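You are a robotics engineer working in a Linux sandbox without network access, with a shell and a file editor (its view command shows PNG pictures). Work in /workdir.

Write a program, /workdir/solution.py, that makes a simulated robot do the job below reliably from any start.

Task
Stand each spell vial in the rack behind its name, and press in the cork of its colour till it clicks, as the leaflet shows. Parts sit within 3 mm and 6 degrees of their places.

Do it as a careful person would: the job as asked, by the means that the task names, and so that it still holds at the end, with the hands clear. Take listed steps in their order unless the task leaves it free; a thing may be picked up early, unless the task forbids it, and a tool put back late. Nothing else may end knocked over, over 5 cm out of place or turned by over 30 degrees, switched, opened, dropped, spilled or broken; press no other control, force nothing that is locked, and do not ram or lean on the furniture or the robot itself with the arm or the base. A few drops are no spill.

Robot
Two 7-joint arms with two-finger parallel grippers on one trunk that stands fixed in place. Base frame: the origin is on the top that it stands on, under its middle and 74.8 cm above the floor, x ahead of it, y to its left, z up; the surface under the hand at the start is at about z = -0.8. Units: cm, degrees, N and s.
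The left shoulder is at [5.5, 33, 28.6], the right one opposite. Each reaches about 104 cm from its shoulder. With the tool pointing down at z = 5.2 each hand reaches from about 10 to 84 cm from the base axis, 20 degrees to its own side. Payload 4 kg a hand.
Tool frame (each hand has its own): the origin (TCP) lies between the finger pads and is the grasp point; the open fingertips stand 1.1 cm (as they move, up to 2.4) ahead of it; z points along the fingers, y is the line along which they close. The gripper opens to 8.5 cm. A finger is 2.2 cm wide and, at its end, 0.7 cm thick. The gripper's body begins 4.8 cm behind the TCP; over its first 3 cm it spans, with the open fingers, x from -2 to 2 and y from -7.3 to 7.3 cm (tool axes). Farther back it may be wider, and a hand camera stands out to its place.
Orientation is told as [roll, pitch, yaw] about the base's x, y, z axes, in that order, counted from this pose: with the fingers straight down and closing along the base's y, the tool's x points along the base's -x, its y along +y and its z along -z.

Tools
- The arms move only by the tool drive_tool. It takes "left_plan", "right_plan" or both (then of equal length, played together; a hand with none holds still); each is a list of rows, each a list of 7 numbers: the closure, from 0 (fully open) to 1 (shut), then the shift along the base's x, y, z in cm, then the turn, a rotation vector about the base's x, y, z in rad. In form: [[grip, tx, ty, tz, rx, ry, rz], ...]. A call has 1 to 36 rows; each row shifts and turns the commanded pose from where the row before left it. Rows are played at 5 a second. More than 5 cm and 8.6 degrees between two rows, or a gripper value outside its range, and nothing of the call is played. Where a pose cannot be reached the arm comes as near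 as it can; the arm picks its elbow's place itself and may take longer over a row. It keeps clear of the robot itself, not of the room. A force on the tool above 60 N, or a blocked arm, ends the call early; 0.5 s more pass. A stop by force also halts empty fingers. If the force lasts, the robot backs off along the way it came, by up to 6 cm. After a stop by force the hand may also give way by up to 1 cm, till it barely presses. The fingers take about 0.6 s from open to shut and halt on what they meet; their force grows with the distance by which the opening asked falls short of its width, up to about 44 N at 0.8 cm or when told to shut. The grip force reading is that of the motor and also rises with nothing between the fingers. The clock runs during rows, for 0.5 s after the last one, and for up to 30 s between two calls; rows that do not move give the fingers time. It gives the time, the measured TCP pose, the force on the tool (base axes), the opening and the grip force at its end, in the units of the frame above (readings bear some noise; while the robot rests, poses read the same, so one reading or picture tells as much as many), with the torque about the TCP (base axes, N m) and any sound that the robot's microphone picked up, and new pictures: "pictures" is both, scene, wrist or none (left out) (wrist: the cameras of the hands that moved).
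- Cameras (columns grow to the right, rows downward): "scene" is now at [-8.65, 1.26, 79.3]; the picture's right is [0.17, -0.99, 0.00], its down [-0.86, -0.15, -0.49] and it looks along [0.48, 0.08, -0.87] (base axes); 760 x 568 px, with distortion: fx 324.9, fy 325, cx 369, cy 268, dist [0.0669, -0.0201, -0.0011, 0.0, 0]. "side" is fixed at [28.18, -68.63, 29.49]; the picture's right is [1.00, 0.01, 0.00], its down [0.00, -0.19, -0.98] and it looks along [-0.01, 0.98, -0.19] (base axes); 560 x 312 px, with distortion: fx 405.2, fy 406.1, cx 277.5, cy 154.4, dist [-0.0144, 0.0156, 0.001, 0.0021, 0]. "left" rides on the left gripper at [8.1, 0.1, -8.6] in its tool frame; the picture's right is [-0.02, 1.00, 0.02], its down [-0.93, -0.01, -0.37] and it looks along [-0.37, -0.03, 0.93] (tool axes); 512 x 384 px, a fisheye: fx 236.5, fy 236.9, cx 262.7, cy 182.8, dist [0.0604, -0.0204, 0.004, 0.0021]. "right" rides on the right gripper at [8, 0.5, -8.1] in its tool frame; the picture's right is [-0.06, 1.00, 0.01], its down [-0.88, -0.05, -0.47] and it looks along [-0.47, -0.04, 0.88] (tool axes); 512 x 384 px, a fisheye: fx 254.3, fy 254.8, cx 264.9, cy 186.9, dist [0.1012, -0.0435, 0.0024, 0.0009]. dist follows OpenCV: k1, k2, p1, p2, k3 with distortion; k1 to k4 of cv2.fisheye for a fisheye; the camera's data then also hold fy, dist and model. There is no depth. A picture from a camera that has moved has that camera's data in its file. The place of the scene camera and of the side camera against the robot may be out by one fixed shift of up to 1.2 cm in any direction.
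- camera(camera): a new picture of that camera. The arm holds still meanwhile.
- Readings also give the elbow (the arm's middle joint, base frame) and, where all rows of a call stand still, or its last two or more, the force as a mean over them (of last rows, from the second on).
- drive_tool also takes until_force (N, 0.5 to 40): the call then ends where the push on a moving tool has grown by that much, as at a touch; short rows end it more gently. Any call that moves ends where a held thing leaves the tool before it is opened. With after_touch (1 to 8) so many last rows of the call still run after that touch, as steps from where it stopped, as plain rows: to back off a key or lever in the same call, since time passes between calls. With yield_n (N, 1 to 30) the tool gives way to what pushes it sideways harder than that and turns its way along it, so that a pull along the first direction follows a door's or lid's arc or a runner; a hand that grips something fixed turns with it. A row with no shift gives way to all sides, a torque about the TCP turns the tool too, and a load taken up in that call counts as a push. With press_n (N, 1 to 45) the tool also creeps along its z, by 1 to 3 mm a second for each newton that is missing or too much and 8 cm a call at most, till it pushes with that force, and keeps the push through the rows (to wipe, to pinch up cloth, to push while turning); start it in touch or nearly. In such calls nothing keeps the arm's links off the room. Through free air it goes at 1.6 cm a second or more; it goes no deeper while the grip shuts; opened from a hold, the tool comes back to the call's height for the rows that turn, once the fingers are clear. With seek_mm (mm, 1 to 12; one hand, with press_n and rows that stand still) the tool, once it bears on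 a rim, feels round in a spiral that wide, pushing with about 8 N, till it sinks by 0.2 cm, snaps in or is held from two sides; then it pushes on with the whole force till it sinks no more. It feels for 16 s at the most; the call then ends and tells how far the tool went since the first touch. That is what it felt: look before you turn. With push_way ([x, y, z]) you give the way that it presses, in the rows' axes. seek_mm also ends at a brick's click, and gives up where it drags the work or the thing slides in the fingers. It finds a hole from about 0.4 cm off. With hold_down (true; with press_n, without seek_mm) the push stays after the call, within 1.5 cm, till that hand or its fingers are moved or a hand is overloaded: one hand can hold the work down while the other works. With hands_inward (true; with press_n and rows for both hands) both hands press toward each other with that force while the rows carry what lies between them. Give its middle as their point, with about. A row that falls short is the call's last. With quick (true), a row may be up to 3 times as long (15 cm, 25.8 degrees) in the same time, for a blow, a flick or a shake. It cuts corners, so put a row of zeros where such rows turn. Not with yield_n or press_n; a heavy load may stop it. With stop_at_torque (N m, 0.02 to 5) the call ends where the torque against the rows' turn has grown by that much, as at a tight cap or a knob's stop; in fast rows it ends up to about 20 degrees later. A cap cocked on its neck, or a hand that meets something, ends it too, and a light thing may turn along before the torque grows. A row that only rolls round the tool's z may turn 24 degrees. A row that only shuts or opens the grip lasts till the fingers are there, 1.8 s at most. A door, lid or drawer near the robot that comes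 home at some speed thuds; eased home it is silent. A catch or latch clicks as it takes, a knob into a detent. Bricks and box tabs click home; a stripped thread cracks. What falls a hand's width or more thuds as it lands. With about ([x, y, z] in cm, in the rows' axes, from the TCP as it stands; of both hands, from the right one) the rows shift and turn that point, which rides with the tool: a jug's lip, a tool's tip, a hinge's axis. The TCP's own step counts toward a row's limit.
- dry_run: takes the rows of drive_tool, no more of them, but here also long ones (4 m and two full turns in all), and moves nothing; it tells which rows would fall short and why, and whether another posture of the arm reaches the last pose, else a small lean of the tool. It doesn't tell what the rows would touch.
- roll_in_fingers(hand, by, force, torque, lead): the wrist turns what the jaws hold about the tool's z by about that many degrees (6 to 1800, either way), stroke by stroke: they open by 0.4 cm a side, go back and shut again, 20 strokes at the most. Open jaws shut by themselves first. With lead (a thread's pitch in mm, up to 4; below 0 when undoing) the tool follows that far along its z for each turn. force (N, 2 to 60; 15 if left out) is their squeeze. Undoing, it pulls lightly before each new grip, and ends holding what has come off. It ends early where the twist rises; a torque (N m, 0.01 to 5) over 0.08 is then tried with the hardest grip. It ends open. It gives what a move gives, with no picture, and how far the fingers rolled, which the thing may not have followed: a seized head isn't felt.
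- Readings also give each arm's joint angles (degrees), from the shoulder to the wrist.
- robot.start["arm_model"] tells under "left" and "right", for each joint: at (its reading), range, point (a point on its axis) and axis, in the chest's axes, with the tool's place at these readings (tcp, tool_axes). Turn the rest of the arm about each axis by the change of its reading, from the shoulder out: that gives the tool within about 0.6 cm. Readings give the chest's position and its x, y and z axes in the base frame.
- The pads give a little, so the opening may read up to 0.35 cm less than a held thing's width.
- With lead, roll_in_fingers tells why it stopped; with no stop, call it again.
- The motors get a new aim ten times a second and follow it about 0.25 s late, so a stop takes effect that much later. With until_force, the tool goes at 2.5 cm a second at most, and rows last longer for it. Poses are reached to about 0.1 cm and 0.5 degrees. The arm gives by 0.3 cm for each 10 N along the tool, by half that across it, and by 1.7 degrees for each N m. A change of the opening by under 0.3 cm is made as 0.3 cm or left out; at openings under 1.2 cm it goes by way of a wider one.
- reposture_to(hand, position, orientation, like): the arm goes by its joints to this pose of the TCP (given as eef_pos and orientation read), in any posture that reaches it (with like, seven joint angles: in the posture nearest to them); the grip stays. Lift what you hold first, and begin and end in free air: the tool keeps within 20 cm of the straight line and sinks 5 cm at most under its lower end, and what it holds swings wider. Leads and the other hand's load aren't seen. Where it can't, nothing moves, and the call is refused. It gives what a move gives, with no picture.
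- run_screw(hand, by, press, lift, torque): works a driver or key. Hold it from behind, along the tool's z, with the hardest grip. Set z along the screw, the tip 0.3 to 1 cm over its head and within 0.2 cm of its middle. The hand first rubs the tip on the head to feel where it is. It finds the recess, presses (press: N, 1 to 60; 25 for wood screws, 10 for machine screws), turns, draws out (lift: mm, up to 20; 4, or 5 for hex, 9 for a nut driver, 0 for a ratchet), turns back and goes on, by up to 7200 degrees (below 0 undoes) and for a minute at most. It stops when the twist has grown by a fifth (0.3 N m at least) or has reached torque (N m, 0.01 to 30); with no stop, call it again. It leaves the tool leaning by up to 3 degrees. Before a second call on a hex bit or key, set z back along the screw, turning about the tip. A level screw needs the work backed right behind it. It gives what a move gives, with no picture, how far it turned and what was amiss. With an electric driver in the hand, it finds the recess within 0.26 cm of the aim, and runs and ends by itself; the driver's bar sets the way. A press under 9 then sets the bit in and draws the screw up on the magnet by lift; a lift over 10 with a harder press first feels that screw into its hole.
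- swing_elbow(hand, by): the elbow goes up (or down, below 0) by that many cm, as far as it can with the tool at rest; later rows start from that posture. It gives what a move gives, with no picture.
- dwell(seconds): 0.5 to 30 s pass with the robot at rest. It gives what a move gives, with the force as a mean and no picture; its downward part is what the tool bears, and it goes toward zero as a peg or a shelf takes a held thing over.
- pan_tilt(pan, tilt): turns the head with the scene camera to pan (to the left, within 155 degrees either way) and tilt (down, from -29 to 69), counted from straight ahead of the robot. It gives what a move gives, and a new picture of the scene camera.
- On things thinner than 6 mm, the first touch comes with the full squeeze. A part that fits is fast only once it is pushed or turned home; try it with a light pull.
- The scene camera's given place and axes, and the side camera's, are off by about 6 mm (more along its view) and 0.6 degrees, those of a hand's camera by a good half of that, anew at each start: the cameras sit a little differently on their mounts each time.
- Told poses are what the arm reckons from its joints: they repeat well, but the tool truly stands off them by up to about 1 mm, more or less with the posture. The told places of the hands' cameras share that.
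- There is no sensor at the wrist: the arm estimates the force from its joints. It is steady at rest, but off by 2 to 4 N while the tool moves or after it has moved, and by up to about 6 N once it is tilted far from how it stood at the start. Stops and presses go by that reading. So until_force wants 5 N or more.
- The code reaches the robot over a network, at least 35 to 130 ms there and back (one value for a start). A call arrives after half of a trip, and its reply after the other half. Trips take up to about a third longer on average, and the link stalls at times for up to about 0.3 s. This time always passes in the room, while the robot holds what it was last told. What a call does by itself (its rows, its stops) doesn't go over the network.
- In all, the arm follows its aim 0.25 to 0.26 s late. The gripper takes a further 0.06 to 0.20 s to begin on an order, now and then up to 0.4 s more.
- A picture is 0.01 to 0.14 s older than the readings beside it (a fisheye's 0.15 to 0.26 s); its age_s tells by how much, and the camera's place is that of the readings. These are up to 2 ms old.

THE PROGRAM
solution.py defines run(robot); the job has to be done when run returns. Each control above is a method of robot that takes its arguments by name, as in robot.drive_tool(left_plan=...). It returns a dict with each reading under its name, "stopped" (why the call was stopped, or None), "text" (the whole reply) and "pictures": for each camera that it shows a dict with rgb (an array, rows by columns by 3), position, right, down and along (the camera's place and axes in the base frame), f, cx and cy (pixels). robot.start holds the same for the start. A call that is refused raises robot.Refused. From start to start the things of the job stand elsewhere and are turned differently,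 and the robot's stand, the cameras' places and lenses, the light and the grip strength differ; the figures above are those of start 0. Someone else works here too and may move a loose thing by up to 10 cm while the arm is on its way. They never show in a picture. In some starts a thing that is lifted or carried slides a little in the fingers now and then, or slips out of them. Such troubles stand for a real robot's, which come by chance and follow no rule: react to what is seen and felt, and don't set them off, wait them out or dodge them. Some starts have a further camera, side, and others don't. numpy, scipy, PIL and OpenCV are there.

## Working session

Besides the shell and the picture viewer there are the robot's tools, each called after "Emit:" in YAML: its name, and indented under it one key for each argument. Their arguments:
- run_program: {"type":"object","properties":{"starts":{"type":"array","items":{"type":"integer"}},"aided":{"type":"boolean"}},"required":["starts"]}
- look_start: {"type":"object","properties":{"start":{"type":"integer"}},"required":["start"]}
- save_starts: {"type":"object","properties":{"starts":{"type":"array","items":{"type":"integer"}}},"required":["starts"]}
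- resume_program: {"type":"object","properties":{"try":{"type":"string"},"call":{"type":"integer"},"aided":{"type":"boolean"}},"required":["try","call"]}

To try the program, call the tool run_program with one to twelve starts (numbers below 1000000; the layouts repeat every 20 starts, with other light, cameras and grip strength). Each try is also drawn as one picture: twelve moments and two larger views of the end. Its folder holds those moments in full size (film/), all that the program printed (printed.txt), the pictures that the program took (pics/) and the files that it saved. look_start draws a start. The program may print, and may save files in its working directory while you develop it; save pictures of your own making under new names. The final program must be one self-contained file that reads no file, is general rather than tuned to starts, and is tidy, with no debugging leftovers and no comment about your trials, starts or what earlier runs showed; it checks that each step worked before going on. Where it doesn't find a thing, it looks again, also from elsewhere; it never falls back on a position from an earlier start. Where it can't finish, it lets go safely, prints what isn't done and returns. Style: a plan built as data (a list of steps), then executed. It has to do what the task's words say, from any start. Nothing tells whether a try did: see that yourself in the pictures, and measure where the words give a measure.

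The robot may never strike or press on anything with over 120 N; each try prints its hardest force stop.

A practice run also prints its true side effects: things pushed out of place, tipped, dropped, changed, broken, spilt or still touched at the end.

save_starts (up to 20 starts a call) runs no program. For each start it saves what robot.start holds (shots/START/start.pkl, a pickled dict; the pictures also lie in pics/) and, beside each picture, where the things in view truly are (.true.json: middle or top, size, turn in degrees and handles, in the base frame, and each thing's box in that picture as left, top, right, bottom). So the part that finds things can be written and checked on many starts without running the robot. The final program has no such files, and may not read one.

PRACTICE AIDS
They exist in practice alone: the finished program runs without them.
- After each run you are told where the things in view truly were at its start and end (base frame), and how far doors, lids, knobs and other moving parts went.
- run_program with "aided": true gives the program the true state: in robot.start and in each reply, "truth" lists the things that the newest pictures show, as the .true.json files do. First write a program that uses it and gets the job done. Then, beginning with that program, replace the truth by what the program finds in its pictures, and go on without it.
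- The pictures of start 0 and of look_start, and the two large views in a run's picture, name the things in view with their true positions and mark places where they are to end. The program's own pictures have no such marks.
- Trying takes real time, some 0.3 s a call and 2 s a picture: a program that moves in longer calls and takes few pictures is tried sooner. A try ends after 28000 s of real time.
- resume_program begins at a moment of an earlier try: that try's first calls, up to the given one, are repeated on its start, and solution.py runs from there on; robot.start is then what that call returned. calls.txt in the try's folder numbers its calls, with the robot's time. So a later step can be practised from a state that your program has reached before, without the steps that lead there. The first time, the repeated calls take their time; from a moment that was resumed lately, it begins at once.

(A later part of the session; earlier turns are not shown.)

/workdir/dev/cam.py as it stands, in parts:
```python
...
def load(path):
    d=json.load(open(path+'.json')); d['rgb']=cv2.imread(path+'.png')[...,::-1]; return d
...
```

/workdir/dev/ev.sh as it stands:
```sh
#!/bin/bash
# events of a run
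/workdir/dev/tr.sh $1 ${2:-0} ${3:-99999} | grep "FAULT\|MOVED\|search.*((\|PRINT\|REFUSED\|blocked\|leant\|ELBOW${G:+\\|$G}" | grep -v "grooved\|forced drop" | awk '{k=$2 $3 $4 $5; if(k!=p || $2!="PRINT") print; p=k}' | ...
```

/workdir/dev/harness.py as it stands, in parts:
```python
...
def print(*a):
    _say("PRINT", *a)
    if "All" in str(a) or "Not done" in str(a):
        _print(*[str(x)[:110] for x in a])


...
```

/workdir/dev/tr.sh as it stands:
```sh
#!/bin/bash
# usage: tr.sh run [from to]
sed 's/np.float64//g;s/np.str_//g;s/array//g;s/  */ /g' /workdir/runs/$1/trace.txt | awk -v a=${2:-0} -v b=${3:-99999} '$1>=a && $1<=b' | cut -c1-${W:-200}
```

```bash
cd /workdir && cat src/50_bench.py
```

```text
# ---------------------------------------------------------------- what is known of the work

FAINT, LIKELY, SURE = 0.42, 0.55, 0.75     # ratings of a part
ELBOW_ROOM = 9.0                # free room taken for granted beside the kit and the robot
FINGER_ROOM = 3.5               # and beside a part that has been moved
KIT_REACH, SHOVE = 36.0, 12.0   # how far a part is expected from the rack, and from where it was


class Bench:
    """The rack, the leaflet and the parts, as the pictures last showed them."""

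    def __init__(self, rack, leaflet, body):
        self.rack, self.leaflet, self.body = rack, leaflet, body
        self.hole_u = {}            # name: where along the rack its hole is
        self.loose = {}             # item: where it rests on the table
        self.last_seen = {}         # item: where to begin looking for it
        self.first_score = {}       # item: how clearly it showed when it was first found
        self.evidence = {}          # item: the best views of it as it rests
        self.letdowns = defaultdict(list)       # item: places where it turned out not to be
        self.seated, self.clicked = set(), set()
        self.tried_grasps = []
        self.sides = np.array([-1.0, 1.0]) * (LEAFLET_HALF + ELBOW_ROOM)
        self.make_room(np.vstack([body[:, :3], rack.at([-RACK_HALF[0], RACK_HALF[0]], 0)]), ELBOW_ROOM)

    @property
    def table(self):
        return self.rack.origin[2] - RACK_HEIGHT

    def seat(self, item):
        """Where a part belongs."""
        foot = -SINK["vial"] + (HEIGHT["vial"] - SINK["cork"] if item.kind == "cork" else 0)
        return Part(item.kind, self.rack.at(self.hole_u[item.name], HOLE_V, foot + CORE[item.kind]))

    def on_table(self, part):
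        return part.ground < self.table + RACK_HEIGHT / 2

    def touches_rack(self, part):
        axis = part.at(np.linspace(0, HEIGHT[part.kind], 9))
        return KDTree(rack_spheres(self.rack)[:, :3]).query(axis)[0].min() < RADIUS[part.kind] + 1.3

    def knows(self, item):
        return item in self.loose or item in self.seated

    def note(self, item, part, views):
        self.loose[item], self.last_seen[item] = part, part.core
        self.evidence[item] = sorted(views, key=lambda view: -ratings([view], part)[item.name])[:3]

    def forget(self, item, place):
        self.loose.pop(item, None)
        self.seated.discard(item)
        self.clicked.discard(item)
        self.last_seen[item] = place

    def let_down(self, item):
        """A loose part turned out not to be where it was thought to be."""
        self.letdowns[item].append(self.loose[item].core)
        self.forget(item, self.loose[item].core)

    def things(self, *but):
        """Spheres for all that stands on the table, but for some items."""
        parts = {**self.loose, **{item: self.seat(item) for item in self.seated}}
        return np.vstack([self.body, rack_spheres(self.rack), leaflet_spheres(self.leaflet)]
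                         + [part.spheres() for item, part in parts.items() if item not in but])

    def footings(self, *but):
        """The things' spheres that are near the table's top."""
        things = self.things(*but)
        return things[things[:, 2] < self.table + 12]

    def room(self, *but):
        """The things, and as huge spheres the walls that may stand beside and behind them."""
        walls = self.leaflet.at([*(self.sides + [-1e4, 1e4]), 0], [0, 0, LEAFLET_DEPTH + 1e4])
        return Room(np.vstack([self.things(*but), spheres_at(walls, 1e4)]), self.table)

    def free_spots(self, middle, reach, cell, margin, *but):
        """Points of the table near a place that lie a margin away from all things, and how far."""
        spots = Frame(np.append(middle[:2], self.table), 0).at(
            *np.meshgrid(spread(reach, cell), spread(reach, cell))).reshape(-1, 3)
        things = self.footings(*but)
        distances, nearest = KDTree(things[:, :2]).query(spots[:, :2])
        free, (u, v) = distances - things[nearest, 3], self.leaflet.local(spots)
        keep = (free > margin) & (v < LEAFLET_DEPTH * (np.abs(u) > LEAFLET_HALF))
        return spots[keep], free[keep]

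    def learn(self, views):
        """From the hands' first pictures: the cameras' errors, the rack, its order and the parts."""
        overviews = list({id(view.camera): view for view in reversed(views)}.values())
        _, rack = spot_rack(overviews[0], self.rack, 12, range(-30, 31, 2))
        rack, counts = fit_rack(views, rack, (0.9, 0.7, 0.5, 0.3, 0.2, 0.15),
                                [view.camera for view in overviews])
        if np.percentile(counts, 25) < 90:
            raise Trouble("the pictures of the rack do not agree")
        self.rack, likenesses = rack, 0
        for view in overviews:
            between_holes = rack.at(*np.meshgrid(HOLE_U[1:] - 2.5, HOLE_V + spread(1.5, 0.5)))
            grey = np.median(read(view.raw, view.project(between_holes)), axis=(0, 1))
            view.camera.gains = grey.mean() / grey
        for view in views:
            patches = view.colours(rack.at(HOLE_U[:, None] + spread(1.5, 0.5), np.mean(PATCH_V)))
            likenesses = likenesses + np.array([likeness(patches, "band", n).mean(1) for n in NAMES])
        self.hole_u = dict(zip(NAMES, HOLE_U[linear_sum_assignment(-likenesses)[1]]))
        near = Frame(np.append(self.leaflet.origin[:2], self.table), self.leaflet.yaw)
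        _, self.leaflet = spot_leaflet(views, near, 3.2, range(-5, 6), 0.4)
        self.search(VIALS + CORKS, views, rack.at(0, -10), 42, LIKELY)

    def make_room(self, places, margin):
        """Take the room as free only beside what is known to stand in it."""
        across, _ = self.leaflet.local(places)
        self.sides = np.array([min(self.sides[0], across.min() - margin),
                               max(self.sides[1], across.max() + margin)])

    def search(self, items, views, middle, reach, least, on_rack=False):
        """Look for items round a place, on the table or on the rack's top, and note what is found.

        What has been seen before may since have tipped. Each find is blanked out of the
        pictures before the next is judged, lest it pass for another part behind it.
        """
        items, things, parts = list(items), self.things(*items), []
        if on_rack:
            spots = self.rack.at(*np.meshgrid(*(spread(half, 0.45) for half in RACK_HALF))).reshape(-1, 3)
            spots, things = spots[apart(spots, middle) < reach], things[things[:, 2] > self.rack.origin[2]]
        else:
            spots, _ = self.free_spots(middle, reach, 0.45, 0.8, *items)
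        views, leans = [view.without(things) for view in views], UNPROPPED if on_rack else RESTS
        for kind, lean in ((kind, lean) for kind in leans for lean in leans[kind]):
            names = [i.name for i in items if i.kind == kind and (lean == 0 or i in self.last_seen)]
            if names and len(spots):
                parts += sightings(views, kind, names, spots, lean)
        while items and parts:
            score, item, part = self.best_match(items, parts, views)
            items.remove(item)
            if score > min(least, 0.85 * self.first_score.get(item, 1)):
                as_laid_out = item not in self.last_seen and score > SURE
                self.make_room(part.core, ELBOW_ROOM if as_laid_out else FINGER_ROOM)
                self.note(item, part, views)
                self.first_score.setdefault(item, score)
                parts = [other for other in parts if apart(other.core, part.core) > 2.4]
                views = [view.without(part.spheres()) for view in views]

    def best_match(self, items, parts, views):
        """The surest (score, item, part) in the best pairing of items and sighted parts."""
        scores = np.array([[rated[item.name] * self.trust(item, part) * (item.kind == part.kind)
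                            for item in items] for part in parts for rated in [beliefs(views, part)]])
        row, column = max(zip(*linear_sum_assignment(-scores ** 2)), key=lambda pair: scores[pair])
        return scores[row, column], items[column], parts[row]

    def trust(self, item, part):
        """A sighting counts less if the part would have tipped or strayed, or was not there before."""
        if part.lean not in UNPROPPED[part.kind] and not self.touches_rack(part):
            return 0.0
        tipped = item in self.loose and part.lean != self.loose[item].lean
        strayed = apart(part.core, self.rack.origin) - KIT_REACH
        if item in self.last_seen:
            strayed = min(strayed, apart(part.core, self.last_seen[item]) - SHOVE)
        letdowns = sum(apart(place, part.core) < 1.5 for place in self.letdowns[item])
        return 0.9 ** (tipped + max(strayed, 0) / 2 + letdowns)

    def trace(self, item, views, middle, reach, least):
        """Seek a lost part on the table; then in its seat, if it was lost there; then on the rack."""
        self.search([other for other in VIALS + CORKS if not self.knows(other)], views, middle, reach, least)
        if self.knows(item) or item not in self.last_seen:
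            return
        if apart(self.last_seen[item], self.seat(item).core) < 4 and self.shows_seated(item, views, least):
            self.seated.add(item)
        else:
            self.search([item], views, self.rack.origin, 20, SURE, on_rack=True)

    def refresh(self, item, view):
        """See from above a part whether it has tipped, and whether any near it have been moved."""
        place, on_rack = self.loose[item].core, not self.on_table(self.loose[item])
        self.search([item], self.evidence[item] + [view], place, 2, SURE, on_rack)
        unseen = [other for other, part in self.loose.items()
                  if apart(part.core, place) < 20 and beliefs([view], part)[other.name] < FAINT]
        self.search([other for other in unseen if other != item], [view], place, 9, SURE)

    def confirm(self, item, views, reach):
        """Measure a loose part anew; the last picture with a clear sight of it has to show it."""
        part, room = self.loose[item], self.room(item)
        views = [view for view in views if not room.hides(part.core, view.place)]
        if views:
            part = refine(views, part, item.name, reach)
            if beliefs(views[-1:], part)[item.name] < FAINT:
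                self.let_down(item)
                raise Trouble(f"{title(item)} is not where it was")
        self.loose[item] = part
        return part

    def shows_seated(self, item, views, least):
        part = refine(views, self.seat(item), item.name, 0.3)
        return beliefs(views, part)[item.name] > least

    def track_rack(self, view):
        """Measure the rack anew; where its edges are not as expected, see if it was moved."""
        rack, (count,) = fit_rack([view], self.rack, (0.4, 0.25, 0.15))
        if count < 60:
            _, moved = spot_rack(view, self.rack, 12, range(-44, 45, 2))
            moved, (other_count,) = fit_rack([view], moved, (0.5, 0.3, 0.15))
            if other_count > count + 25:
                rack, count = moved, other_count
        if count >= 45:
            self.rack = rack


# ---------------------------------------------------------------- how to take and put a part

GRIP_DEPTH, OFF_CENTRE, HOVER, LIFT = 1.4, 0.7, 7.0, 3.2


def grasp_pose(part, yaw, tilt):
    """The fingers hold a part at its core, with their tips clear of what it rests on."""
    pose = Pose(part.core, yaw, tilt).backed(GRIP_DEPTH)
    return above(pose, part.ground)


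def above(pose, ground):
    """The pose, raised if need be till gripping fingertips clear the ground."""
    lowest = pose.pos[2] + tip_length(2.5) * pose.axes[2, 2] - 1.1 * abs(pose.axes[2, 0])
    return pose.raised(max(ground + 0.3 - lowest, 0))


def crosswise(pose, part):
    """Whether the fingers meet a part's ends: such a grip only serves to bring it into the open."""
    return abs(part.axis @ pose.axes[:, 1]) > 0.2


def resting_tilts(load):
    """For each lean at which the part in the hand can be put down, the hand's tilt."""
    tilts = np.arange(-57.0, 58.0)
    rises = np.sin(np.radians(tilts)) * load.axis[0] - np.cos(np.radians(tilts)) * load.axis[2]
    leans = np.degrees(np.arccos(np.clip(rises, -1, 1)))
    best = {lean: np.argmin(np.abs(leans - lean) + np.abs(tilts) / 20) for lean in UNPROPPED[load.kind]}
    return {lean: tilts[k] for lean, k in best.items() if abs(leans[k] - lean) < 3}


def pose_cost(bench, arm, pose, room, gap, keenness):
    """How poor a pose is for taking or leaving a part; the camera best faces the rack's names."""
    strain = arm.strain(pose, pose.backed(HOVER), pose.raised(HOVER))
    if strain == np.inf:
        return strain
    free = min(room.clearance(p, gap) for p in (pose, pose.backed(3), pose.backed(HOVER), pose.raised(4)))
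    askew = abs(wrap(pose.yaw - bench.rack.yaw - 90))
    return strain + 3 * max(1.2 - free, 0) + keenness * askew if free > 0.3 else np.inf


def grasps(bench, arm, item):
    """Options (cost, pose) for taking a loose part: the best few of each tilt, off centre if need be."""
    part, room = bench.loose[item], bench.room(item)
    failed = [pose for pose in bench.tried_grasps if apart(pose.pos, part.core) < 2]

    def cost(pose):
        repeats = sum(abs(wrap(pose.yaw - old.yaw)) < 30 for old in failed)
        blind = sum(room.hides(part.core, p.eye) for p in (pose, pose.backed(HOVER)))
        return (pose_cost(bench, arm, pose, room, PICK_GAP, 0.01) + abs(pose.tilt) / 15
                + 1.5 * repeats + 0.6 * blind ** 2 + 3 * crosswise(pose, part))

    def options(offset):
        for tilt in (0, 15, -15, 25, -25, 35, -35, 42, -42) + ((48, -48, 55, -55) if part.lean else ()):
            spacing = 8 if not part.lies else 15 if item in CORKS and abs(tilt) < 20 else 180
            poses = [grasp_pose(part, yaw, tilt).shifted(offset * heading(yaw))
                     for yaw in bearing(part.axis) + np.arange(0, 360, spacing)]
            yield from by_cost((cost(pose) + 4 * abs(offset), pose) for pose in poses)[:4]

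    return list(options(0)) or [*options(OFF_CENTRE), *options(-OFF_CENTRE)]


def seatings(bench, arm, item, load):
    """Options (cost, pose) in which the hand has its load in its seat."""
    tilt, room = resting_tilts(load).get(0, 90), bench.room(item, Item(item.name, "vial"))
    poses = [Pose(np.zeros(3), yaw, tilt).bringing(load, bench.seat(item).core)
             for yaw in range(0, 360, 12) if abs(tilt) < 28]
    return by_cost((pose_cost(bench, arm, pose, room, RELEASE_GAP, 0.02), pose) for pose in poses)[:4]


def stopovers(bench, arms, lean, arm, item, load):
    """Options (cost, pose) for putting a load down with some lean, where it is handy to take again."""
    room, front, tilt = bench.room(item), bench.rack.at(0, -10), resting_tilts(load).get(lean)
    if tilt is None:
        return []
    spots, free = bench.free_spots(front, 27, 3.0, 2.5, item)
    on_table = Delaunay(bench.footings(item)[:, :2]).find_simplex(spots[:, :2]) >= 0
    costs = np.where(on_table, np.maximum(7 - free, 0) / 2 + apart(spots, front) / 15, np.inf)

    def way_down(spot, yaw):
        pose = Pose(spot, yaw, tilt).bringing(load, spot + RESTS[load.kind][lean] * UP)
        part, pose = pose.to_base(load), above(pose, bench.table)
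        cost = pose_cost(bench, arm, pose, room, PICK_GAP, 0)
        if cost == np.inf or room.clearance(pose, PICK_GAP, load) < 0.3:
            return np.inf, pose
        retakes = ([grasp_pose(part, bearing(part.axis), 42)] if lean else
                   [grasp_pose(part, bench.rack.yaw + turn, 0) for turn in (0, 90, 180)])
        cost += min(pose_cost(bench, taker, grasp, room, PICK_GAP, 0) for taker in arms for grasp in retakes)
        return cost, pose

    return by_cost((spot_cost + cost, pose) for spot_cost, spot in by_cost(zip(costs, spots))[:30:3]
                   for cost, pose in by_cost(way_down(spot, yaw) for yaw in range(0, 360, 30))[:2])[:6]


def transfers(bench, arms, item):
    """Ways (arm, path) to bring a standing part to its seat, else to a stopover, the best first.

    A path begins above the part, with the grasp as its second pose.
    """
    part, room = bench.loose[item], bench.room(item)
    takes = by_cost((cost + 0.8 * arm.parked, arm, pose)
                    for arm in arms for cost, pose in grasps(bench, arm, item))

    def options(endings):
        known = {}
        for cost, arm, grasp in takes:
            load = grasp.to_tool(part)
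            hold = arm, *load.axis.round(2)
            if hold not in known:
                known[hold] = endings(arm, item, load)
            if known[hold]:
                yield cost + known[hold][0][0], arm, grasp, known[hold]

    goals = [functools.partial(stopovers, bench, arms, lean) for lean in UNPROPPED[item.kind]]
    if part.lean == 0 and bench.on_table(part):
        goals.insert(0, functools.partial(seatings, bench))
    for pending in map(options, goals):
        while batch := by_cost(itertools.islice(pending, 12)):
            for _, arm, grasp, ends in batch:
                routes = (arm.route(grasp.raised(LIFT), end.raised(SINK[item.kind] + LIFT), room, 0,
                                    grasp.to_tool(part), margins=[2 * NARROW_BERTH]) for _, end in ends)
                if carry := next(filter(None, routes), None):
                    yield arm, [grasp.backed(HOVER), grasp] + carry
```

```bash
cd /workdir && cat src/60_job.py
```

```text
# ---------------------------------------------------------------- the steps

# Where a hand looks at the rack from: toward its own side, back, height, turn and tilt.
RACK_VIEWPOINTS = [(-10, -3, 22, 10, 0), (2, -6, 20, 20, 22), (-4, 0, 11, 70, 0),
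                   (-8, -3, 19, 140, 0), (2, -2, 10, 15, -18)]
# Places (u, v) by the rack from above which a missing part is sought.
LOOKOUTS = [(0, -12), (-20, -8), (20, -8), (-20, 7), (20, 7), (-7, 6), (7, 6),
            (-16, -24), (16, -24), (36, -4)]
SIDES = [(-12, 0), (12, 0), (0, 11)]    # and such places round where it was last seen
HEAD_TURNS = [(0, 62), (25, 58), (-25, 58), (0, 45)]
FIRM_PRESS, GENTLE_PRESS = 52, 12   # on a cork that sits straight, and on one that does not
COCKED = 0.6                        # how much too high such a one stands


class Job:
    """The steps of the plan. Each does nothing if its work is done, and raises Trouble if it fails."""

    def __init__(self, robot):
        self.link = Link(robot)
        self.arms = [Arm(self.link, hand) for hand in ("right", "left")]
        self.arm = self.arms[0]     # the arm at work; the other one stays parked
        self.bench = None
        self.surveyed = False

    def survey(self, _):
        """Find the rack, the leaflet and all parts, and learn how the hands' cameras sit."""
        if self.surveyed:
            return
        with suppress(Trouble):
            self.arms[0].park()
        for arm in reversed(self.arms):
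            arm.park()
        self.bench = Bench(*self.look_round(), body_spheres(self.arms))
        self.bench.learn([view for arm in self.arms for view in self.look_at_rack(arm)])
        self.surveyed = True
        for item in VIALS + CORKS:
            with suppress(Trouble):
                self.find(item)

    def fit(self, item):
        """Stand a vial in its hole, or put a cork into its vial's mouth."""
        if not self.surveyed or (item in CORKS and Item(item.name, "vial") not in self.bench.seated):
            return
        for _ in range(5):
            self.find(item)
            if item in self.bench.seated:
                return
            part = self.pick(item)
            stood = part.lean == 0 and self.bench.on_table(part)
            ends = seatings(self.bench, self.arm, item, self.arm.load) if stood else []
            if ends:
                self.insert(item, ends)
            else:
                self.put_down(item)
        raise Trouble(f"{title(item)} cannot be taken so that it goes into its place")

    def press(self, cork):
        """Press a cork with the shut fingers till it clicks; one that sits cocked has to be fitted anew."""
        bench = self.bench
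        if not self.surveyed or cork not in bench.seated or cork in bench.clicked:
            return

        def on_top(yaw):
            return Pose(bench.seat(cork).at(HEIGHT["cork"] + tip_length(0)), yaw)

        room = bench.room()
        options = by_cost((pose_cost(bench, arm, on_top(yaw).raised(1.5), room, 0, 0.02) + 2 * arm.parked,
                           arm, on_top(yaw)) for arm in self.arms for yaw in range(0, 360, 12))
        path, view = self.approach(((arm, [top.raised(4), top]) for _, arm, top in options), PICK_GAP)
        self.check_seated(cork, view)
        arm, top, clicks = self.arm, on_top(path[0].yaw), self.link.clicks
        arm.set_gap(0)
        arm.follow([top.raised(1.5)])
        if not arm.touch([top.raised(1), top.raised(-1)]):
            bench.forget(cork, top.pos)
            raise Trouble(f"the fingers did not meet {title(cork)}")
        pushed, proud = np.zeros(3), 0.0
        while self.link.clicks == clicks and pushed[2] > -4:
            force, proud = np.array(arm.reading("contact_force")), arm.pose.pos[2] - top.pos[2]
            if force[2] > (GENTLE_PRESS if proud > COCKED else FIRM_PRESS):
                break
            push = np.append(0.02 * force[:2], -0.35 if force[2] < 35 else -0.22)
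            pushed += push
            if arm.nudge([push / 2] * 2)["stopped"]:
                break
        arm.nudge([-pushed / 3] * 3 + [2 * UP])
        if self.link.clicks == clicks:
            if proud > COCKED:
                bench.forget(cork, top.pos)
                bench.note(cork, Part("cork", bench.seat(cork).core + proud / 2 * UP), [view])
            raise Trouble(f"{title(cork)} did not click")
        bench.clicked.add(cork)

    def inspect(self, _):
        """See that every cork that was pressed in is still in its place."""
        if not self.surveyed:
            return
        views = [self.look_at(self.bench.rack.at(u, 0, 2)) for u in (-7, 7)]
        self.bench.track_rack(views[-1])
        for cork in sorted(self.bench.clicked):
            if not any(self.bench.shows_seated(cork, [view], LIKELY) for view in views):
                self.check_seated(cork, self.look_at(self.bench.seat(cork).core - 6 * UP))

    # -- getting about and looking

    def use(self, arm):
        for other in self.arms:
            if other is not arm:
                other.park()
        self.arm = arm
        arm.get_ready(self.bench.rack.origin)

    def approach(self, options, gap):
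        """Go to the start of the first (arm, path) that can be followed; gives that path and a view.

        If there is none, an empty arm folds up, so that the next try begins from a fresh posture.
        """
        fresh = self.arm.parked
        for arm, path in itertools.islice(options, 40):
            self.use(arm)
            way = arm.route(arm.pose, path[0], self.bench.room(), gap, arm.load)
            if way and arm.can_follow(way + path[1:]):
                arm.gap = gap
                return path, arm.look_from(way)
        if self.arm.load is None:
            self.arm.park()
        raise (DeadEnd if fresh else Trouble)("no arm has a clear way there")

    def look_round(self):
        """The rack's and the leaflet's frames, as the head sees them."""
        for pan, tilt in HEAD_TURNS:
            view = View(self.link.call("pan_tilt", pan=pan, tilt=tilt)["pictures"]["scene"], Camera())
            ahead = Frame(np.array([35, 0, RACK_HEIGHT]), -90)
            rack_score, rack = spot_rack(view, ahead, 35, range(-180, 180, 3))
            behind = Frame(rack.at(0, 16, -RACK_HEIGHT), rack.yaw)
            leaflet_score, leaflet = spot_leaflet([view], behind, 16, range(-30, 31, 3), 0.7)
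            if rack_score > 0.48 and leaflet_score > 0.33:
                return rack, leaflet
        raise Trouble("the rack and its leaflet are not to be seen")

    def look_at_rack(self, arm):
        views, rack, room = [], self.bench.rack, self.bench.room()
        for u, v, height, turn, tilt in RACK_VIEWPOINTS:
            place = rack.at(u * arm.side, v, height)
            poses = [arm.in_reach(Pose(place, rack.yaw + 90 + arm.side * (turn + more), tilt * share))
                     for more in range(0, 61, 15) for share in (1, 0.5)]
            options = ((arm, [pose]) for pose in poses
                       if arm.strain(pose) < 1.5 and room.clearance(pose, FULL_GAP) > 3)
            with suppress(Trouble):
                views.append(self.approach(options, FULL_GAP)[1])
        if len(views) < 3:
            raise Trouble(f"the {arm.hand} hand cannot look at the rack from enough sides")
        return views

    def look_at(self, place):
        """A view of a place from above, by whichever hand gets there best."""
        options, room = [], self.bench.room()
        for arm, yaw, height in itertools.product(self.arms, range(0, 360, 20), (12.5, 16, 23)):
            wanted = Pose(place + height * UP - 4 * heading(yaw), yaw)
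            pose = arm.in_reach(wanted)
            if room.clearance(pose, FULL_GAP) > 2.5:
                askew = abs(wrap(yaw - self.bench.rack.yaw - 90))
                cost = arm.strain(pose) + 1.5 * arm.parked + height / 10 + askew / 90
                cost += apart(pose.pos, wanted.pos) / 4 + 2 * room.hides(place, pose.eye)
                options.append((cost, arm, pose))
        return self.approach(((arm, [pose]) for _, arm, pose in by_cost(options)), FULL_GAP)[1]

    def find(self, item):
        """If a part's place is not known, look for it: first where it was last, then all round."""
        bench, views = self.bench, []
        places = [bench.rack.at(u, v) for u, v in LOOKOUTS]
        if item in bench.last_seen:
            last = Frame(bench.last_seen[item], bench.rack.yaw)
            places = [last.at(u, v) for u, v in SIDES] + sorted(places, key=lambda p: apart(p, last.origin))
        for place in places:
            if bench.knows(item):
                return
            with suppress(Trouble):
                views.append(self.look_at(np.append(place[:2], bench.table)))
                bench.track_rack(views[-1])
                if len(views) >= len(SIDES):
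                    bench.trace(item, views, place, 22, SURE)
        if views and not bench.knows(item):
            bench.trace(item, views, bench.rack.at(0, -10), 45, LIKELY)
        if not bench.knows(item):
            raise DeadEnd(f"{title(item)} is not to be found")

    def check_seated(self, item, view, least=FAINT):
        self.bench.track_rack(view)
        if not self.bench.shows_seated(item, [view], least):
            self.bench.forget(item, self.bench.seat(item).core)
            raise Trouble(f"{title(item)} does not show in its place")

    # -- handling a part

    def pick(self, item):
        """Take a loose part, checking on the way down that it is still there; tells how it rested."""
        bench = self.bench
        path, from_above = self.approach(transfers(bench, self.arms, item), PICK_GAP)
        arm, planned, expected = self.arm, path[1], bench.loose[item]
        bench.tried_grasps.append(planned)
        bench.refresh(item, from_above)
        part = bench.confirm(item, [from_above], 1.2)
        if angle_between(part.axis, expected.axis) > 22:
            raise Trouble(f"{title(item)} does not lie as it seemed to")
        swerve = part.lies * wrap(bearing(part.axis) - bearing(expected.axis))
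        grasp = replace(planned, yaw=planned.yaw + swerve).bringing(planned.to_tool(expected), part.core)
        if bench.room(item).clearance(grasp, PICK_GAP) < 0.1:
            raise Trouble(f"there is no room for the fingers at {title(item)}")
        close_up = arm.look_from([grasp.backed(HOVER - 1.5), grasp], stride=0.5, until_force=10)
        rough, part = crosswise(grasp, part), bench.confirm(item, [from_above, close_up], 0.3)
        arm.set_gap(0)
        if not arm.grips:
            bench.let_down(item)
            raise Trouble(f"the fingers missed {title(item)}")
        if arm.reading("finger_gap") > 2 * RADIUS[item.kind] + 0.13 and not rough:
            bench.forget(item, part.core)
            raise Trouble(f"{title(item)} is askew in the fingers")
        held = arm.pose.to_tool(bench.loose.pop(item))
        arm.load = Part(item.kind, held.core * [1, 0, 1], unit(held.axis * [1, rough, 1]))
        arm.follow([arm.pose.raised(LIFT)], stride=1.5)
        return part

    def check_load(self, item, view):
        """See that the part is still held; gives how far it seems to have slid down in the fingers."""
        arm = self.arm
        if not arm.grips:
            raise Trouble(f"{title(item)} has left the fingers")
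        view = copy.copy(view)
        view.clear = np.ones_like(view.clear)
        held, most = arm.pose.to_base(arm.load), 0.4 * HEIGHT[item.kind]
        slid = refine([view], replace(held, core=held.core - most / 2 * UP), item.name, most / 2, UP[None])
        was, now = (ratings([view], part)[item.name] for part in (held, slid))
        slide = held.core[2] - slid.core[2]
        return slide if 0.25 < slide < most and now > max(1.2 * was, LIKELY) else 0.0

    def carry(self, item, ends):
        """Bring the load above the first of some (cost, pose) that can be reached.

        Gives that pose, and how far the load has slid.
        """
        options = ((self.arm, [end.raised(SINK[item.kind] + LIFT), end]) for _, end in ends)
        path, view = self.approach(options, 0)
        slide = self.check_load(item, view)
        self.bench.track_rack(view)
        return path[1], slide

    def insert(self, item, ends):
        """Lower the load into its seat by sight and touch, let go, and see that it stays."""
        arm, bench, sink = self.arm, self.bench, SINK[item.kind]
        (end, slide), clicks = self.carry(item, ends), self.link.clicks

        def home():
            return end.bringing(arm.load, bench.seat(item).core)

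        def height():
            return arm.pose.pos[2] - home().pos[2]

        for _ in range(3):
            aim = home().raised(sink + slide + 1)
            view = arm.look_from(arm.way_to(aim, bench.room()), stride=1.0, until_force=10)
            slide = self.check_load(item, view)
            bench.track_rack(view)
            if apart(aim.pos, home().pos) > 0.8:
                continue
            touched = arm.touch([home().raised(height() - 0.4), home().raised(-0.8)])
            if touched and height() > sink - 0.55 and arm.grips:
                arm.play(arm.still(3), press_n=10, seek_mm=5, push_way=[0, 0, -1])
            if touched and height() < max(sink - 0.55, slide + 0.4):
                break
            arm.drive([arm.pose.raised(sink + slide + 2 - height())], stride=1.0)
        else:
            raise Trouble(f"{title(item)} does not go into its place")
        felt_right = abs(height() - slide) < 0.5
        view = self.let_go(RELEASE_GAP, lambda: bench.seated.add(item))
        if self.link.clicks > clicks and item in CORKS:
            bench.clicked.add(item)
        self.check_seated(item, view, FAINT if felt_right else SURE)

    def put_down(self, item):
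        """Set the load on a free spot of the table."""
        arm, bench = self.arm, self.bench
        self.carry(item, (end for lean in UNPROPPED[item.kind]
                          for end in stopovers(bench, self.arms, lean, arm, item, arm.load)))
        part = arm.pose.to_base(arm.load)
        if not arm.touch([arm.pose.raised(bench.table - part.ground - 0.8)]):
            raise Trouble("the table was not felt")
        self.let_go(PICK_GAP, lambda: bench.forget(item, part.core))

    def let_go(self, gap, note):
        """Open the fingers, note where the part is, and draw back; gives a view from there."""
        self.arm.set_gap(gap)
        self.arm.load = None
        note()
        return self.arm.look_from([self.arm.pose.backed(HOVER)])

    def recover(self, item):
        """After trouble: put down what is still held, note what was lost, and get the hand clear."""
        arm = self.arm
        if arm.parked or self.bench is None:
            return
        if arm.load is not None:
            self.link.call("dwell", seconds=1.0)
            if arm.grips:
                with suppress(Trouble):
                    self.put_down(item)
        if arm.load is not None:
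            if arm.grips:
                arm.touch([arm.pose.raised(self.bench.table - arm.pose.pos[2])])
            self.bench.forget(item, arm.pose.pos)
            arm.load = None
        arm.set_gap(max(arm.gap, RELEASE_GAP))
        if arm.pose.pos[2] < self.bench.table + 9:
            arm.drive([arm.pose.backed(HOVER)])

    def undone(self):
        if not self.surveyed:
            return ["the kit was not found"]
        return ([f"{title(item)} is not in its place" for item in VIALS + CORKS
                 if item not in self.bench.seated]
                + [f"{title(cork)} has not clicked" for cork in CORKS if cork not in self.bench.clicked])


# ---------------------------------------------------------------- the plan

PLAN = ([("survey", None)]
        + [("fit", vial) for vial in VIALS]
        + [(action, cork) for cork in CORKS for action in ("fit", "press")]
        + [("inspect", None)])
TRIES, ROUNDS = 6, 2


def execute(job, action, item):
    for _ in range(TRIES):
        try:
            getattr(job, action)(item)
            return
        except Trouble as trouble:
            print(f"{action}: {trouble}")
            with suppress(Trouble):
                job.recover(item)
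            if isinstance(trouble, DeadEnd):
                return


def run(robot):
    job = Job(robot)
    for _ in range(ROUNDS):
        for action, item in PLAN:
            execute(job, action, item)
        if not job.undone():
            break
    with suppress(Trouble):
        job.arm.park()
    print("Not done: " + "; ".join(job.undone()) if job.undone() else "All vials stand corked in the rack.")
```

```bash
cd /workdir && ls runs | tail -8; for r in 019_start84 019_start112; do echo == $r; dev/ev.sh $r; done
```

```text
016_start99
017_start97
018_start97
019_start105
019_start112
019_start82
019_start84
019_start97
== 019_start84
 254.3 FAULT drop sage vial [22.2 14.9 14.6]
 263.3 MOVED white cork [20.4, 25.9, 1.0] -> [20.3, 26.8, 1.0] tilt 0 recover.put_down.carry.approach
 331.0 REFUSED reposture_to was refused: it found no way there; nothing moved
 524.8 PRINT fit: the sage vial is not to be found
 658.1 FAULT drop marigold vial [ 34.8 -13. 12.7]
 909.3 search marigold vial 24.0s [ 37.6, -16.6, 0.9], 90, -75, 0.77, err [ 0.55 -2.01 -2.56] tilt 0
 945.2 PRINT fit: the marigold vial is not where it was
 989.7 search marigold vial 7.5s [ 36.6, -13.1, 4.9], 0, 0, 1.0, err [-0.15 0.06 -0.06] tilt 0
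1111.2 FAULT drop ash cork [21.2 25.4 8.7]
1141.0 search ash cork 10.3s [17.2, 26.1, 0.3], 180, 0, 0.84, err [-0.12 -0.13 -0.11] tilt 180
1167.2 PRINT fit: the white cork is not where it was
1210.7 search ash cork 10.6s [17.2, 26.1, 0.3], 180, 0, 0.9, err [-0.05 -0.11 -0.11] tilt 180
1357.3 search ash cork 10.9s [ 4.6, 15.9, 1.1], 65, 156, 0.97, err [-0.32 0.14 -0.19] tilt 90
1457.9 search ash cork 9.4s [16.3, 7.3, 1.4], 0, 0, 0.86, err [-0.02 -0.13 -0.11] tilt 0
1521.1 FAULT drop rose cork [20.9 10.2 12.7]
1548.4 search rose cork 9.7s [20.5, 10.3, 1.4], 0, 0, 1.02, err [ 0.08 -0.01 -0.11] tilt 0
1614.5 FAULT drop lavender cork [32.3 1.4 13.7]
1776.1 search lavender cork 21.9s [33. , 1.3, 1.4], 0, 0, 0.43, err [ 0.04 0.06 -0.11] tilt 0
1892.1 PRINT fit: the yellow cork does not lie as it seemed to
2239.4 PRINT fit: the sage vial is not to be found
2294.9 PRINT Not done: the sage vial is not in its place; the green cork is not in its place; the green cork has not clicked
2294.9 ELBOW most outward 3.7
== 019_start112
 224.2 FAULT drop sage vial [26.4 30.1 13.8]
 375.6 search sage vial 17.3s [17.6, 30.1, 1. ], 90, -140, 0.69, err [-0.09 -0. 0.14] tilt 90
 404.9 PRINT fit: no arm has a clear way there
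 526.1 FAULT drop marigold vial [ 40.7 -11.7 12.8]
 870.9 PRINT fit: the marigold vial is not to be found
 969.5 FAULT drop ash cork [13.5 24. 8.8]
 999.1 search ash cork 4.5s [21.7, 18.9, 4.7], 90, -146, 0.82, err [ 6.51 -7.72 3.79] tilt 180
1027.9 PRINT fit: the fingers missed the white cork
1071.6 search ash cork 10.9s [15.6, 26.8, 0.4], 180, 0, 1.02, err [-0.05 -0.08 0.09] tilt 180
1200.3 search ash cork 11.6s [ 3.4, 15.6, 1.1], 90, -179, 0.98, err [-0.07 -0.04 0.09] tilt 90
1318.9 search ash cork 10.8s [12.6, -5.4, 1.5], 0, 0, 0.92, err [0.16 0.1 0.09] tilt 0
1392.1 MOVED white cork [28.0, 16.6, 8.7] -> [28.2, 16.5, 8.3] tilt 0 f.pick.approach
1403.6 FAULT drop rose cork [20.8 7.7 12.7]
1439.3 search rose cork 10.8s [17.3, 6.8, 1.1], 90, -164, 0.86, err [-0.1 -0.07 0.09] tilt 90
1504.2 search rose cork 11.3s [15.4, 9.4, 1.2], 65, 154, 0.96, err [-0.08 0.03 0.1 ] tilt 65
1582.5 search rose cork 10.3s [15.6, 9.5, 1.2], 65, -46, 0.89, err [-0.34 0.25 0.1 ] tilt 0
1658.7 search rose cork 10.9s [15.8, 9.7, 1.2], 65, -43, 0.94, err [-0.55 0.48 0.1 ] tilt 65
1736.0 search rose cork 10.2s [14.3, 10.2, 0.4], 180, 0, 0.91, err [0.07 0.01 0.09] tilt 180
1782.9 PRINT fit: the red cork cannot be taken so that it goes into its place
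1822.8 search rose cork 10.1s [15.4, -8.2, 1.1], 90, 30, 0.81, err [0.16 0.1 0.09] tilt 90
1899.4 search rose cork 10.7s [18.4, 3.6, 1.5], 0, 0, 0.86, err [-0.02 -0.01 0.09] tilt 0
1966.3 FAULT drop lavender cork [33.9 6.2 13.8]
2064.8 search lavender cork 15.1s [38.5, 7.3, 0.4], 180, 0, 0.58, err [ 0.22 -0.15 0.09] tilt 180
2121.9 search lavender cork 9.8s [15.5, -5.3, 0.4], 180, 0, 0.81, err [0.14 0.1 0.09] tilt 180
2198.4 search lavender cork 8.5s [15.5, -8.3, 1.1], 90, 26, 0.87, err [0.14 0.17 0.09] tilt 90
2272.5 search lavender cork 10.1s [18.4, 3.4, 1.5], 0, 0, 1.02, err [-0.04 -0.09 0.09] tilt 0
2360.2 drive_tool f.pick [the left upper arm leant on something, up to 59 N, hardest press of base, trunk or arm so far: 56 N, sto
2360.2 PRINT fit: the left arm was stopped in row 6 left hand: the arm was blocked upper arm on something outside; the commanded p
2361.3 drive_tool recover [the left upper arm leant on something, up to 13 N, hardest press of base, trunk or arm so far: 56 N, st
2362.2 drive_tool recover [the left upper arm leant on something, up to 59 N, hardest press of base, trunk or arm so far: 56 N, st
2363.3 drive_tool f.pick.approach [the left upper arm leant on something, up to 51 N, hardest press of base, trunk or arm so far: 
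2367.2 reposture_to f.pick.approach [the left upper arm leant on something, up to 11 N, hardest press of base, trunk or arm so far
2371.2 PRINT fit: no arm has a clear way there
2668.5 PRINT fit: the marigold vial is not to be found
2719.6 PRINT Not done: the sage vial is not in its place; the marigold vial is not in its place; the green cork is not in its plac
2719.6 ELBOW most outward 19.9
```

```bash
cd /workdir && cat dev/tr.sh; dev/tr.sh 019_start112 2320 2375 | cut -c1-330; cat dev/harness.py
```

```text
#!/bin/bash
# usage: tr.sh run [from to]
sed 's/np.float64//g;s/np.str_//g;s/array//g;s/  */ /g' /workdir/runs/$1/trace.txt | awk -v a=${2:-0} -v b=${3:-99999} '$1>=a && $1<=b' | cut -c1-${W:-200}
2321.2 drive_tool press ['heard: snap']
2333.6 fold right (0.0, 85.0, 108.0) [ 39. 0. -1. 85. -0. 108. 130.]
2337.6 fold right (0.0, 12.0, 110.0) [ 37. -0. -2. 13. -1. 109. 130.]
2341.7 fold left (0.0, 85.0, 108.0) [ 42. 0. 2. 85. 0. 108. 130.]
2343.9 fold left (15.0, 85.0, 80.0) [ 45. 15. -3. 85. 1. 80. 130.]
2356.3 confirm 188 sage vial 1.14 err [-0.2 0.22 0.14] tilt 90
2360.2 drive_tool fit.f.pick ['the left upper arm leant on something, up to 59 N', 'hardest press of base, trunk or arm so far: 56 N', 'stops so far: 1', 'stopped in row 6 (left hand): the arm was blo
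2360.2 PRINT fit: the left arm was stopped in row 6 (left hand): the arm was blocked (upper arm on something outside); the commanded pose is now the measured one
2361.3 drive_tool recover ['the left upper arm leant on something, up to 13 N', 'hardest press of base, trunk or arm so far: 56 N', 'stops so far: 1']
2362.2 drive_tool recover ['the left upper arm leant on something, up to 59 N', 'hardest press of base, trunk or arm so far: 56 N', 'stops so far: 2', 'stopped in row 2 (left hand): the arm was blocke
2363.3 drive_tool fit.f.pick.approach ['the left upper arm leant on something, up to 51 N', 'hardest press of base, trunk or arm so far: 56 N', 'stops so far: 3', 'stopped in row 2 (left hand): the ar
2367.2 reposture_to fit.f.pick.approach ['the left upper arm leant on something, up to 11 N', 'hardest press of base, trunk or arm so far: 56 N', 'stops so far: 3']
2367.2 fold left (0.0, 85.0, 108.0) [ 34. 0. -6. 85. 0. 108. 130.]
2371.2 reposture_to fit.f.pick.approach ['hardest press of base, trunk or arm so far: 56 N', 'stops so far: 3']
2371.2 fold left (0.0, 12.0, 110.0) [ 33. 1. -7. 11. 1. 111. 130.]
2371.2 PRINT fit: no arm has a clear way there
2371.2 PRINT fit: no arm has a clear way there


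# ================= practice harness (not part of the final program)
import pickle as _pk, sys as _sys, time as _time
_LOG, _TR, _OUT, _J = [], {}, [], []
_ELB = []
_FAULTS = dict(globals().get("_FAULTS", {}))


def _say(*a):
    t = _J[0].link.readings.get("time") if _J else 0
    _OUT.append(f"{t:6.1f} " + " ".join(map(str, a)))


def _stack():
    f, out, item = _sys._getframe(2), [], None
    while f:
        if isinstance(f.f_locals.get("self"), Job):
            out.append(f.f_code.co_name)
            item = item or f.f_locals.get("item") or f.f_locals.get("cork")
        f = f.f_back
    return ".".join(out[::-1]), (tuple(item) if item else None)


def _true(item):
    t = _TR.get(title(item)[4:])
    return t and (np.array(t["centre"], float), t["tilt"], t["yaw"])


def _err(item, part):
    t = _true(item)
    return "" if not t else f"err {(part.at(HEIGHT[item.kind] / 2) - t[0]).round(2)} tilt {t[1]}"


_call = Link.call


def _logged(self, control, **a):
    try:
        r = _call(self, control, **a)
    except Trouble as e:
        _say("REFUSED", e)
        raise
    tag = _stack()
    ex = [l for l in r["text"].split("\n") if not l.startswith(("left_", "right_", "chest", "head", "time", "left joints", "right joints"))]
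    ex = [e for e in ex if e != "every row is in reach" and "changed by as much as was asked" not in e]
    if control == "swing_elbow":
        ex = [e for e in ex if "out of reach" not in e]
    _ELB.append(max((np.array(r[a.hand + "_elbow"]) - a.shoulder) @ heading(75 * a.side) for a in _J[0].arms[1:]) if "left_elbow" in r else -99)
    if ex:
        _say("   ", control, tag[0], [e[:260] for e in ex])
    if r["pictures"]:
        for t in r.get("truth") or []:
            o = _TR.get(t["name"])
            held = _J[0].arm.load is not None or tag[0].endswith("let_go")
            if o and np.linalg.norm(np.subtract(o["centre"], t["centre"])) > .35 and not (held and tag[1] and title(Item(*tag[1]))[4:] == t["name"]):
                _say("MOVED", t["name"], o["centre"], "->", t["centre"], "tilt", t["tilt"], "yaw", t["yaw"], tag[0])
            _TR[t["name"]] = t
        _LOG.append(dict(r, pictures={c: {k: v for k, v in p.items() if k != "rgb"} for c, p in r["pictures"].items()}, tag=tag,
                         readings={k: v for k, v in self.readings.items() if k.startswith(("left", "right"))},
                         cameras={a.hand: (a.camera.mount, a.camera.gains) for a in _J[0].arms}))
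    return r


Link.call = _logged


def _wrap(cls, name, after):
    inner = getattr(cls, name)

    def f(self, *a, **k):
        t0 = _time.process_time()
        r = inner(self, *a, **k)
        after(self, r, _time.process_time() - t0, *a, **k)
        return r
    setattr(cls, name, f)


def _after_learn(b, r, dt, views):
    t = _TR.get("vial rack")
    _say("learn", b.rack, "true", t and (t["centre"], t["yaw"], t["foot_top_z"]), "sides", b.sides.round(), len(views), "views", "%.1fs" % dt)
    _say("   ", *[(f"{100 * ratings(views, b.loose[i])[i.name]:.0f}" + (f"/{apart(_true(i)[0], b.loose[i].core):.1f}" if _true(i) else "")) if i in b.loose else "MISS" for i in VIALS + CORKS])


def _after_search(b, r, dt, items, views, middle, reach, least, on_rack=False):
    if reach in (20, 22, 45):
        for i in items:
            p = b.loose.get(i)
            _say("search", i.name, i.kind, "%.1fs" % dt, p and (p.core.round(1), p.lean, round(bearing(p.axis)), round(ratings(views, p)[i.name], 2), _err(i, p)))


def _after_pick(j, r, dt, item):
    a = j.arm
    _say("picked", item.name, item.kind, a.hand, a.pose.pos.round(1), round(a.pose.yaw), round(a.pose.tilt), "gap", a.reading("finger_gap"), "q", np.round(a.reading("joint angles")))
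    fault = _FAULTS.pop(tuple(item), None)
    if fault:
        fault(j, item)


_wrap(Bench, "learn", _after_learn)
_wrap(Bench, "search", _after_search)
_wrap(Bench, "confirm", lambda b, p, dt, i, views, *a, **k: _say("   confirm", len(_LOG), i.name, i.kind, "%.2f" % belief(views[-1:], p, i.name), _err(i, p)))
_wrap(Job, "pick", _after_pick)
_wrap(Job, "check_load", lambda j, s, dt, i, v: _say("   load", len(_LOG), "slide %.2f" % s, _err(i, j.arm.pose.to_base(j.arm.load)), "gap", j.arm.reading("finger_gap")))
_wrap(Job, "check_seated", lambda j, s, dt, i, v, *a: _say("   seated", len(_LOG), "%.2f" % belief([v], refine([v], j.bench.seat(i), i.name, .3), i.name), _err(i, j.bench.seat(i))))
_wrap(Arm, "touch", lambda a, r, dt, path: _say("   touch", r, "above end %.2f" % (a.pose.pos[2] - path[-1].pos[2]), a.reading("contact_force")))
_wrap(Arm, "fold", lambda a, r, dt, az, bends: _say("   fold", a.hand, bends, np.round(a.reading("joint angles"))))
_wrap(Job, "__init__", lambda j, *a: _J.append(j))
_run, _print = run, print


def print(*a):
    _say("PRINT", *a)
    if "All" in str(a) or "Not done" in str(a):
        _print(*[str(x)[:110] for x in a])


def run(robot):
    for t in robot.start.get("truth") or []:
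        _TR[t["name"]] = t
    try:
        _run(robot)
    finally:
        _say("ELBOW most outward %.1f" % max(_ELB))
        _pk.dump(_LOG, open("log.pkl", "wb"))
        open("trace.txt", "w").write("\n".join(_OUT) + "\n")


def belief(views, part, name):
    return beliefs(views, part)[name]
```

```bash
cd /workdir && cat > /tmp/q.py <<'E'
import pickle, numpy as np
L=pickle.load(open('runs/019_start112/log.pkl','rb'))
for k in range(185,190):
    r=L[k]['readings']
    print(k,L[k]['time'],L[k]['tag'],r['left_eef_pos'],r['left_orientation'],r['left_joint angles'],r['left_elbow'])
E
python3 /tmp/q.py; ls runs/019_start112 | head -20; grep -n "" runs/019_start112/calls.txt | awk -F: '{print}' | grep -E " 23[4-6][0-9]\.[0-9]" | cut -c1-400 | head -40; head -3 runs/019_start112/trace.txt; grep learn runs/019_start112/trace.txt
```

```text
185 2326.4 ('inspect.look_at.approach', None) [31.08, 11.81, 85.01] [-50.7, -33.1, 26.0] [45.9, 0.1, 5.5, 11.7, 0.5, 110.3, 130.0] [6.49, 33.28, 70.71]
186 2329.2 ('inspect.look_at.approach', None) [31.08, 11.81, 85.01] [-50.7, -33.1, 26.0] [45.9, 0.1, 5.5, 11.7, 0.5, 110.3, 130.0] [6.49, 33.28, 70.71]
187 2356.3 ('fit.f.pick.approach', ('sage', 'vial')) [21.89, 33.68, 7.81] [0.4, 41.8, 40.5] [-24.2, 39.1, -0.4, 126.0, -12.5, 56.3, 174.4] [30.0, 44.39, 61.2]
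188 2360.2 ('fit.f.pick', ('sage', 'vial')) [20.94, 33.18, 6.73] [0.0, 41.8, 40.8] [-30.1, 40.9, -7.9, 128.1, -9.0, 51.7, 169.7] [29.5, 47.31, 60.48]
189 2382.8 ('fit.find.look_at.approach', ('marigold', 'vial')) [31.05, 11.77, 85.01] [-50.7, -32.8, 26.0] [33.4, 0.8, -7.4, 10.6, 0.7, 110.8, 129.7] [6.7, 33.21, 70.71]
calls.txt
film
film.png
log.pkl
pics
printed.txt
solution.py
trace.txt
929:929 2341.7 s reposture_to
930:930 2343.9 s reposture_to
931:931 2344.1 s dry_run
932:932 2345.6 s drive_tool
933:933 2346.6 s drive_tool
934:934 2347.4 s drive_tool
935:935 2348.3 s drive_tool
936:936 2349.2 s drive_tool
937:937 2350.0 s drive_tool
938:938 2350.9 s drive_tool
939:939 2351.7 s drive_tool
940:940 2352.8 s drive_tool
941:941 2353.8 s drive_tool
942:942 2354.8 s drive_tool
943:943 2356.3 s drive_tool
944:944 2360.2 s drive_tool
945:945 2361.3 s drive_tool
946:946 2362.2 s drive_tool
947:947 2363.3 s drive_tool
948:948 2367.2 s reposture_to
   2.3    fold right (0.0, 85.0, 108.0) [ 35.  -0.  -5.  85.   0. 108. 130.]
   6.4    fold right (0.0, 12.0, 110.0) [ 34.   0.  -7.  11.   1. 110. 130.]
  20.3    fold left (0.0, 85.0, 108.0) [ 25.   0. -15.  85.   0. 108. 130.]
 104.7 learn Frame(origin=array([28.2680645 ,  8.82916625,  3.38609137]), yaw=np.float64(-76.67379509410567)) true ([28.3, 8.9, 1.5], -77.0, [-0.3, 3.3]) sides [-46.  41.] 10 views 24.8s
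```

```bash
cd /workdir && ls runs/019_start112/pics | head -8; ls runs/019_start112/film; ls shots | head -3; ls shots/12 shots/12/pics; python3 - <<'E'
import json,glob
for f in glob.glob('/workdir/shots/12/pics/*scene.true.json'):
    for t in json.load(open(f)): print(t if isinstance(t,str) else {k:v for k,v in t.items() if k in('name','centre','size','yaw')})
E
```

```text
000_left.json
000_left.png
000_right.json
000_right.png
000_scene.json
000_scene.png
000_side.json
000_side.png
00_0s.png
01_55s.png
02_132s.png
03_218s.png
04_344s.png
05_541s.png
06_951s.png
07_1190s.png
08_1478s.png
09_1819s.png
10_2248s.png
11_2720s.png
0
1
10
shots/12:
pics
start.pkl

shots/12/pics:
000_left.json
000_left.png
000_left.true.json
000_right.json
000_right.png
000_right.true.json
000_scene.json
000_scene.png
000_scene.true.json
000_side.json
000_side.png
000_side.true.json
time_s
things
```

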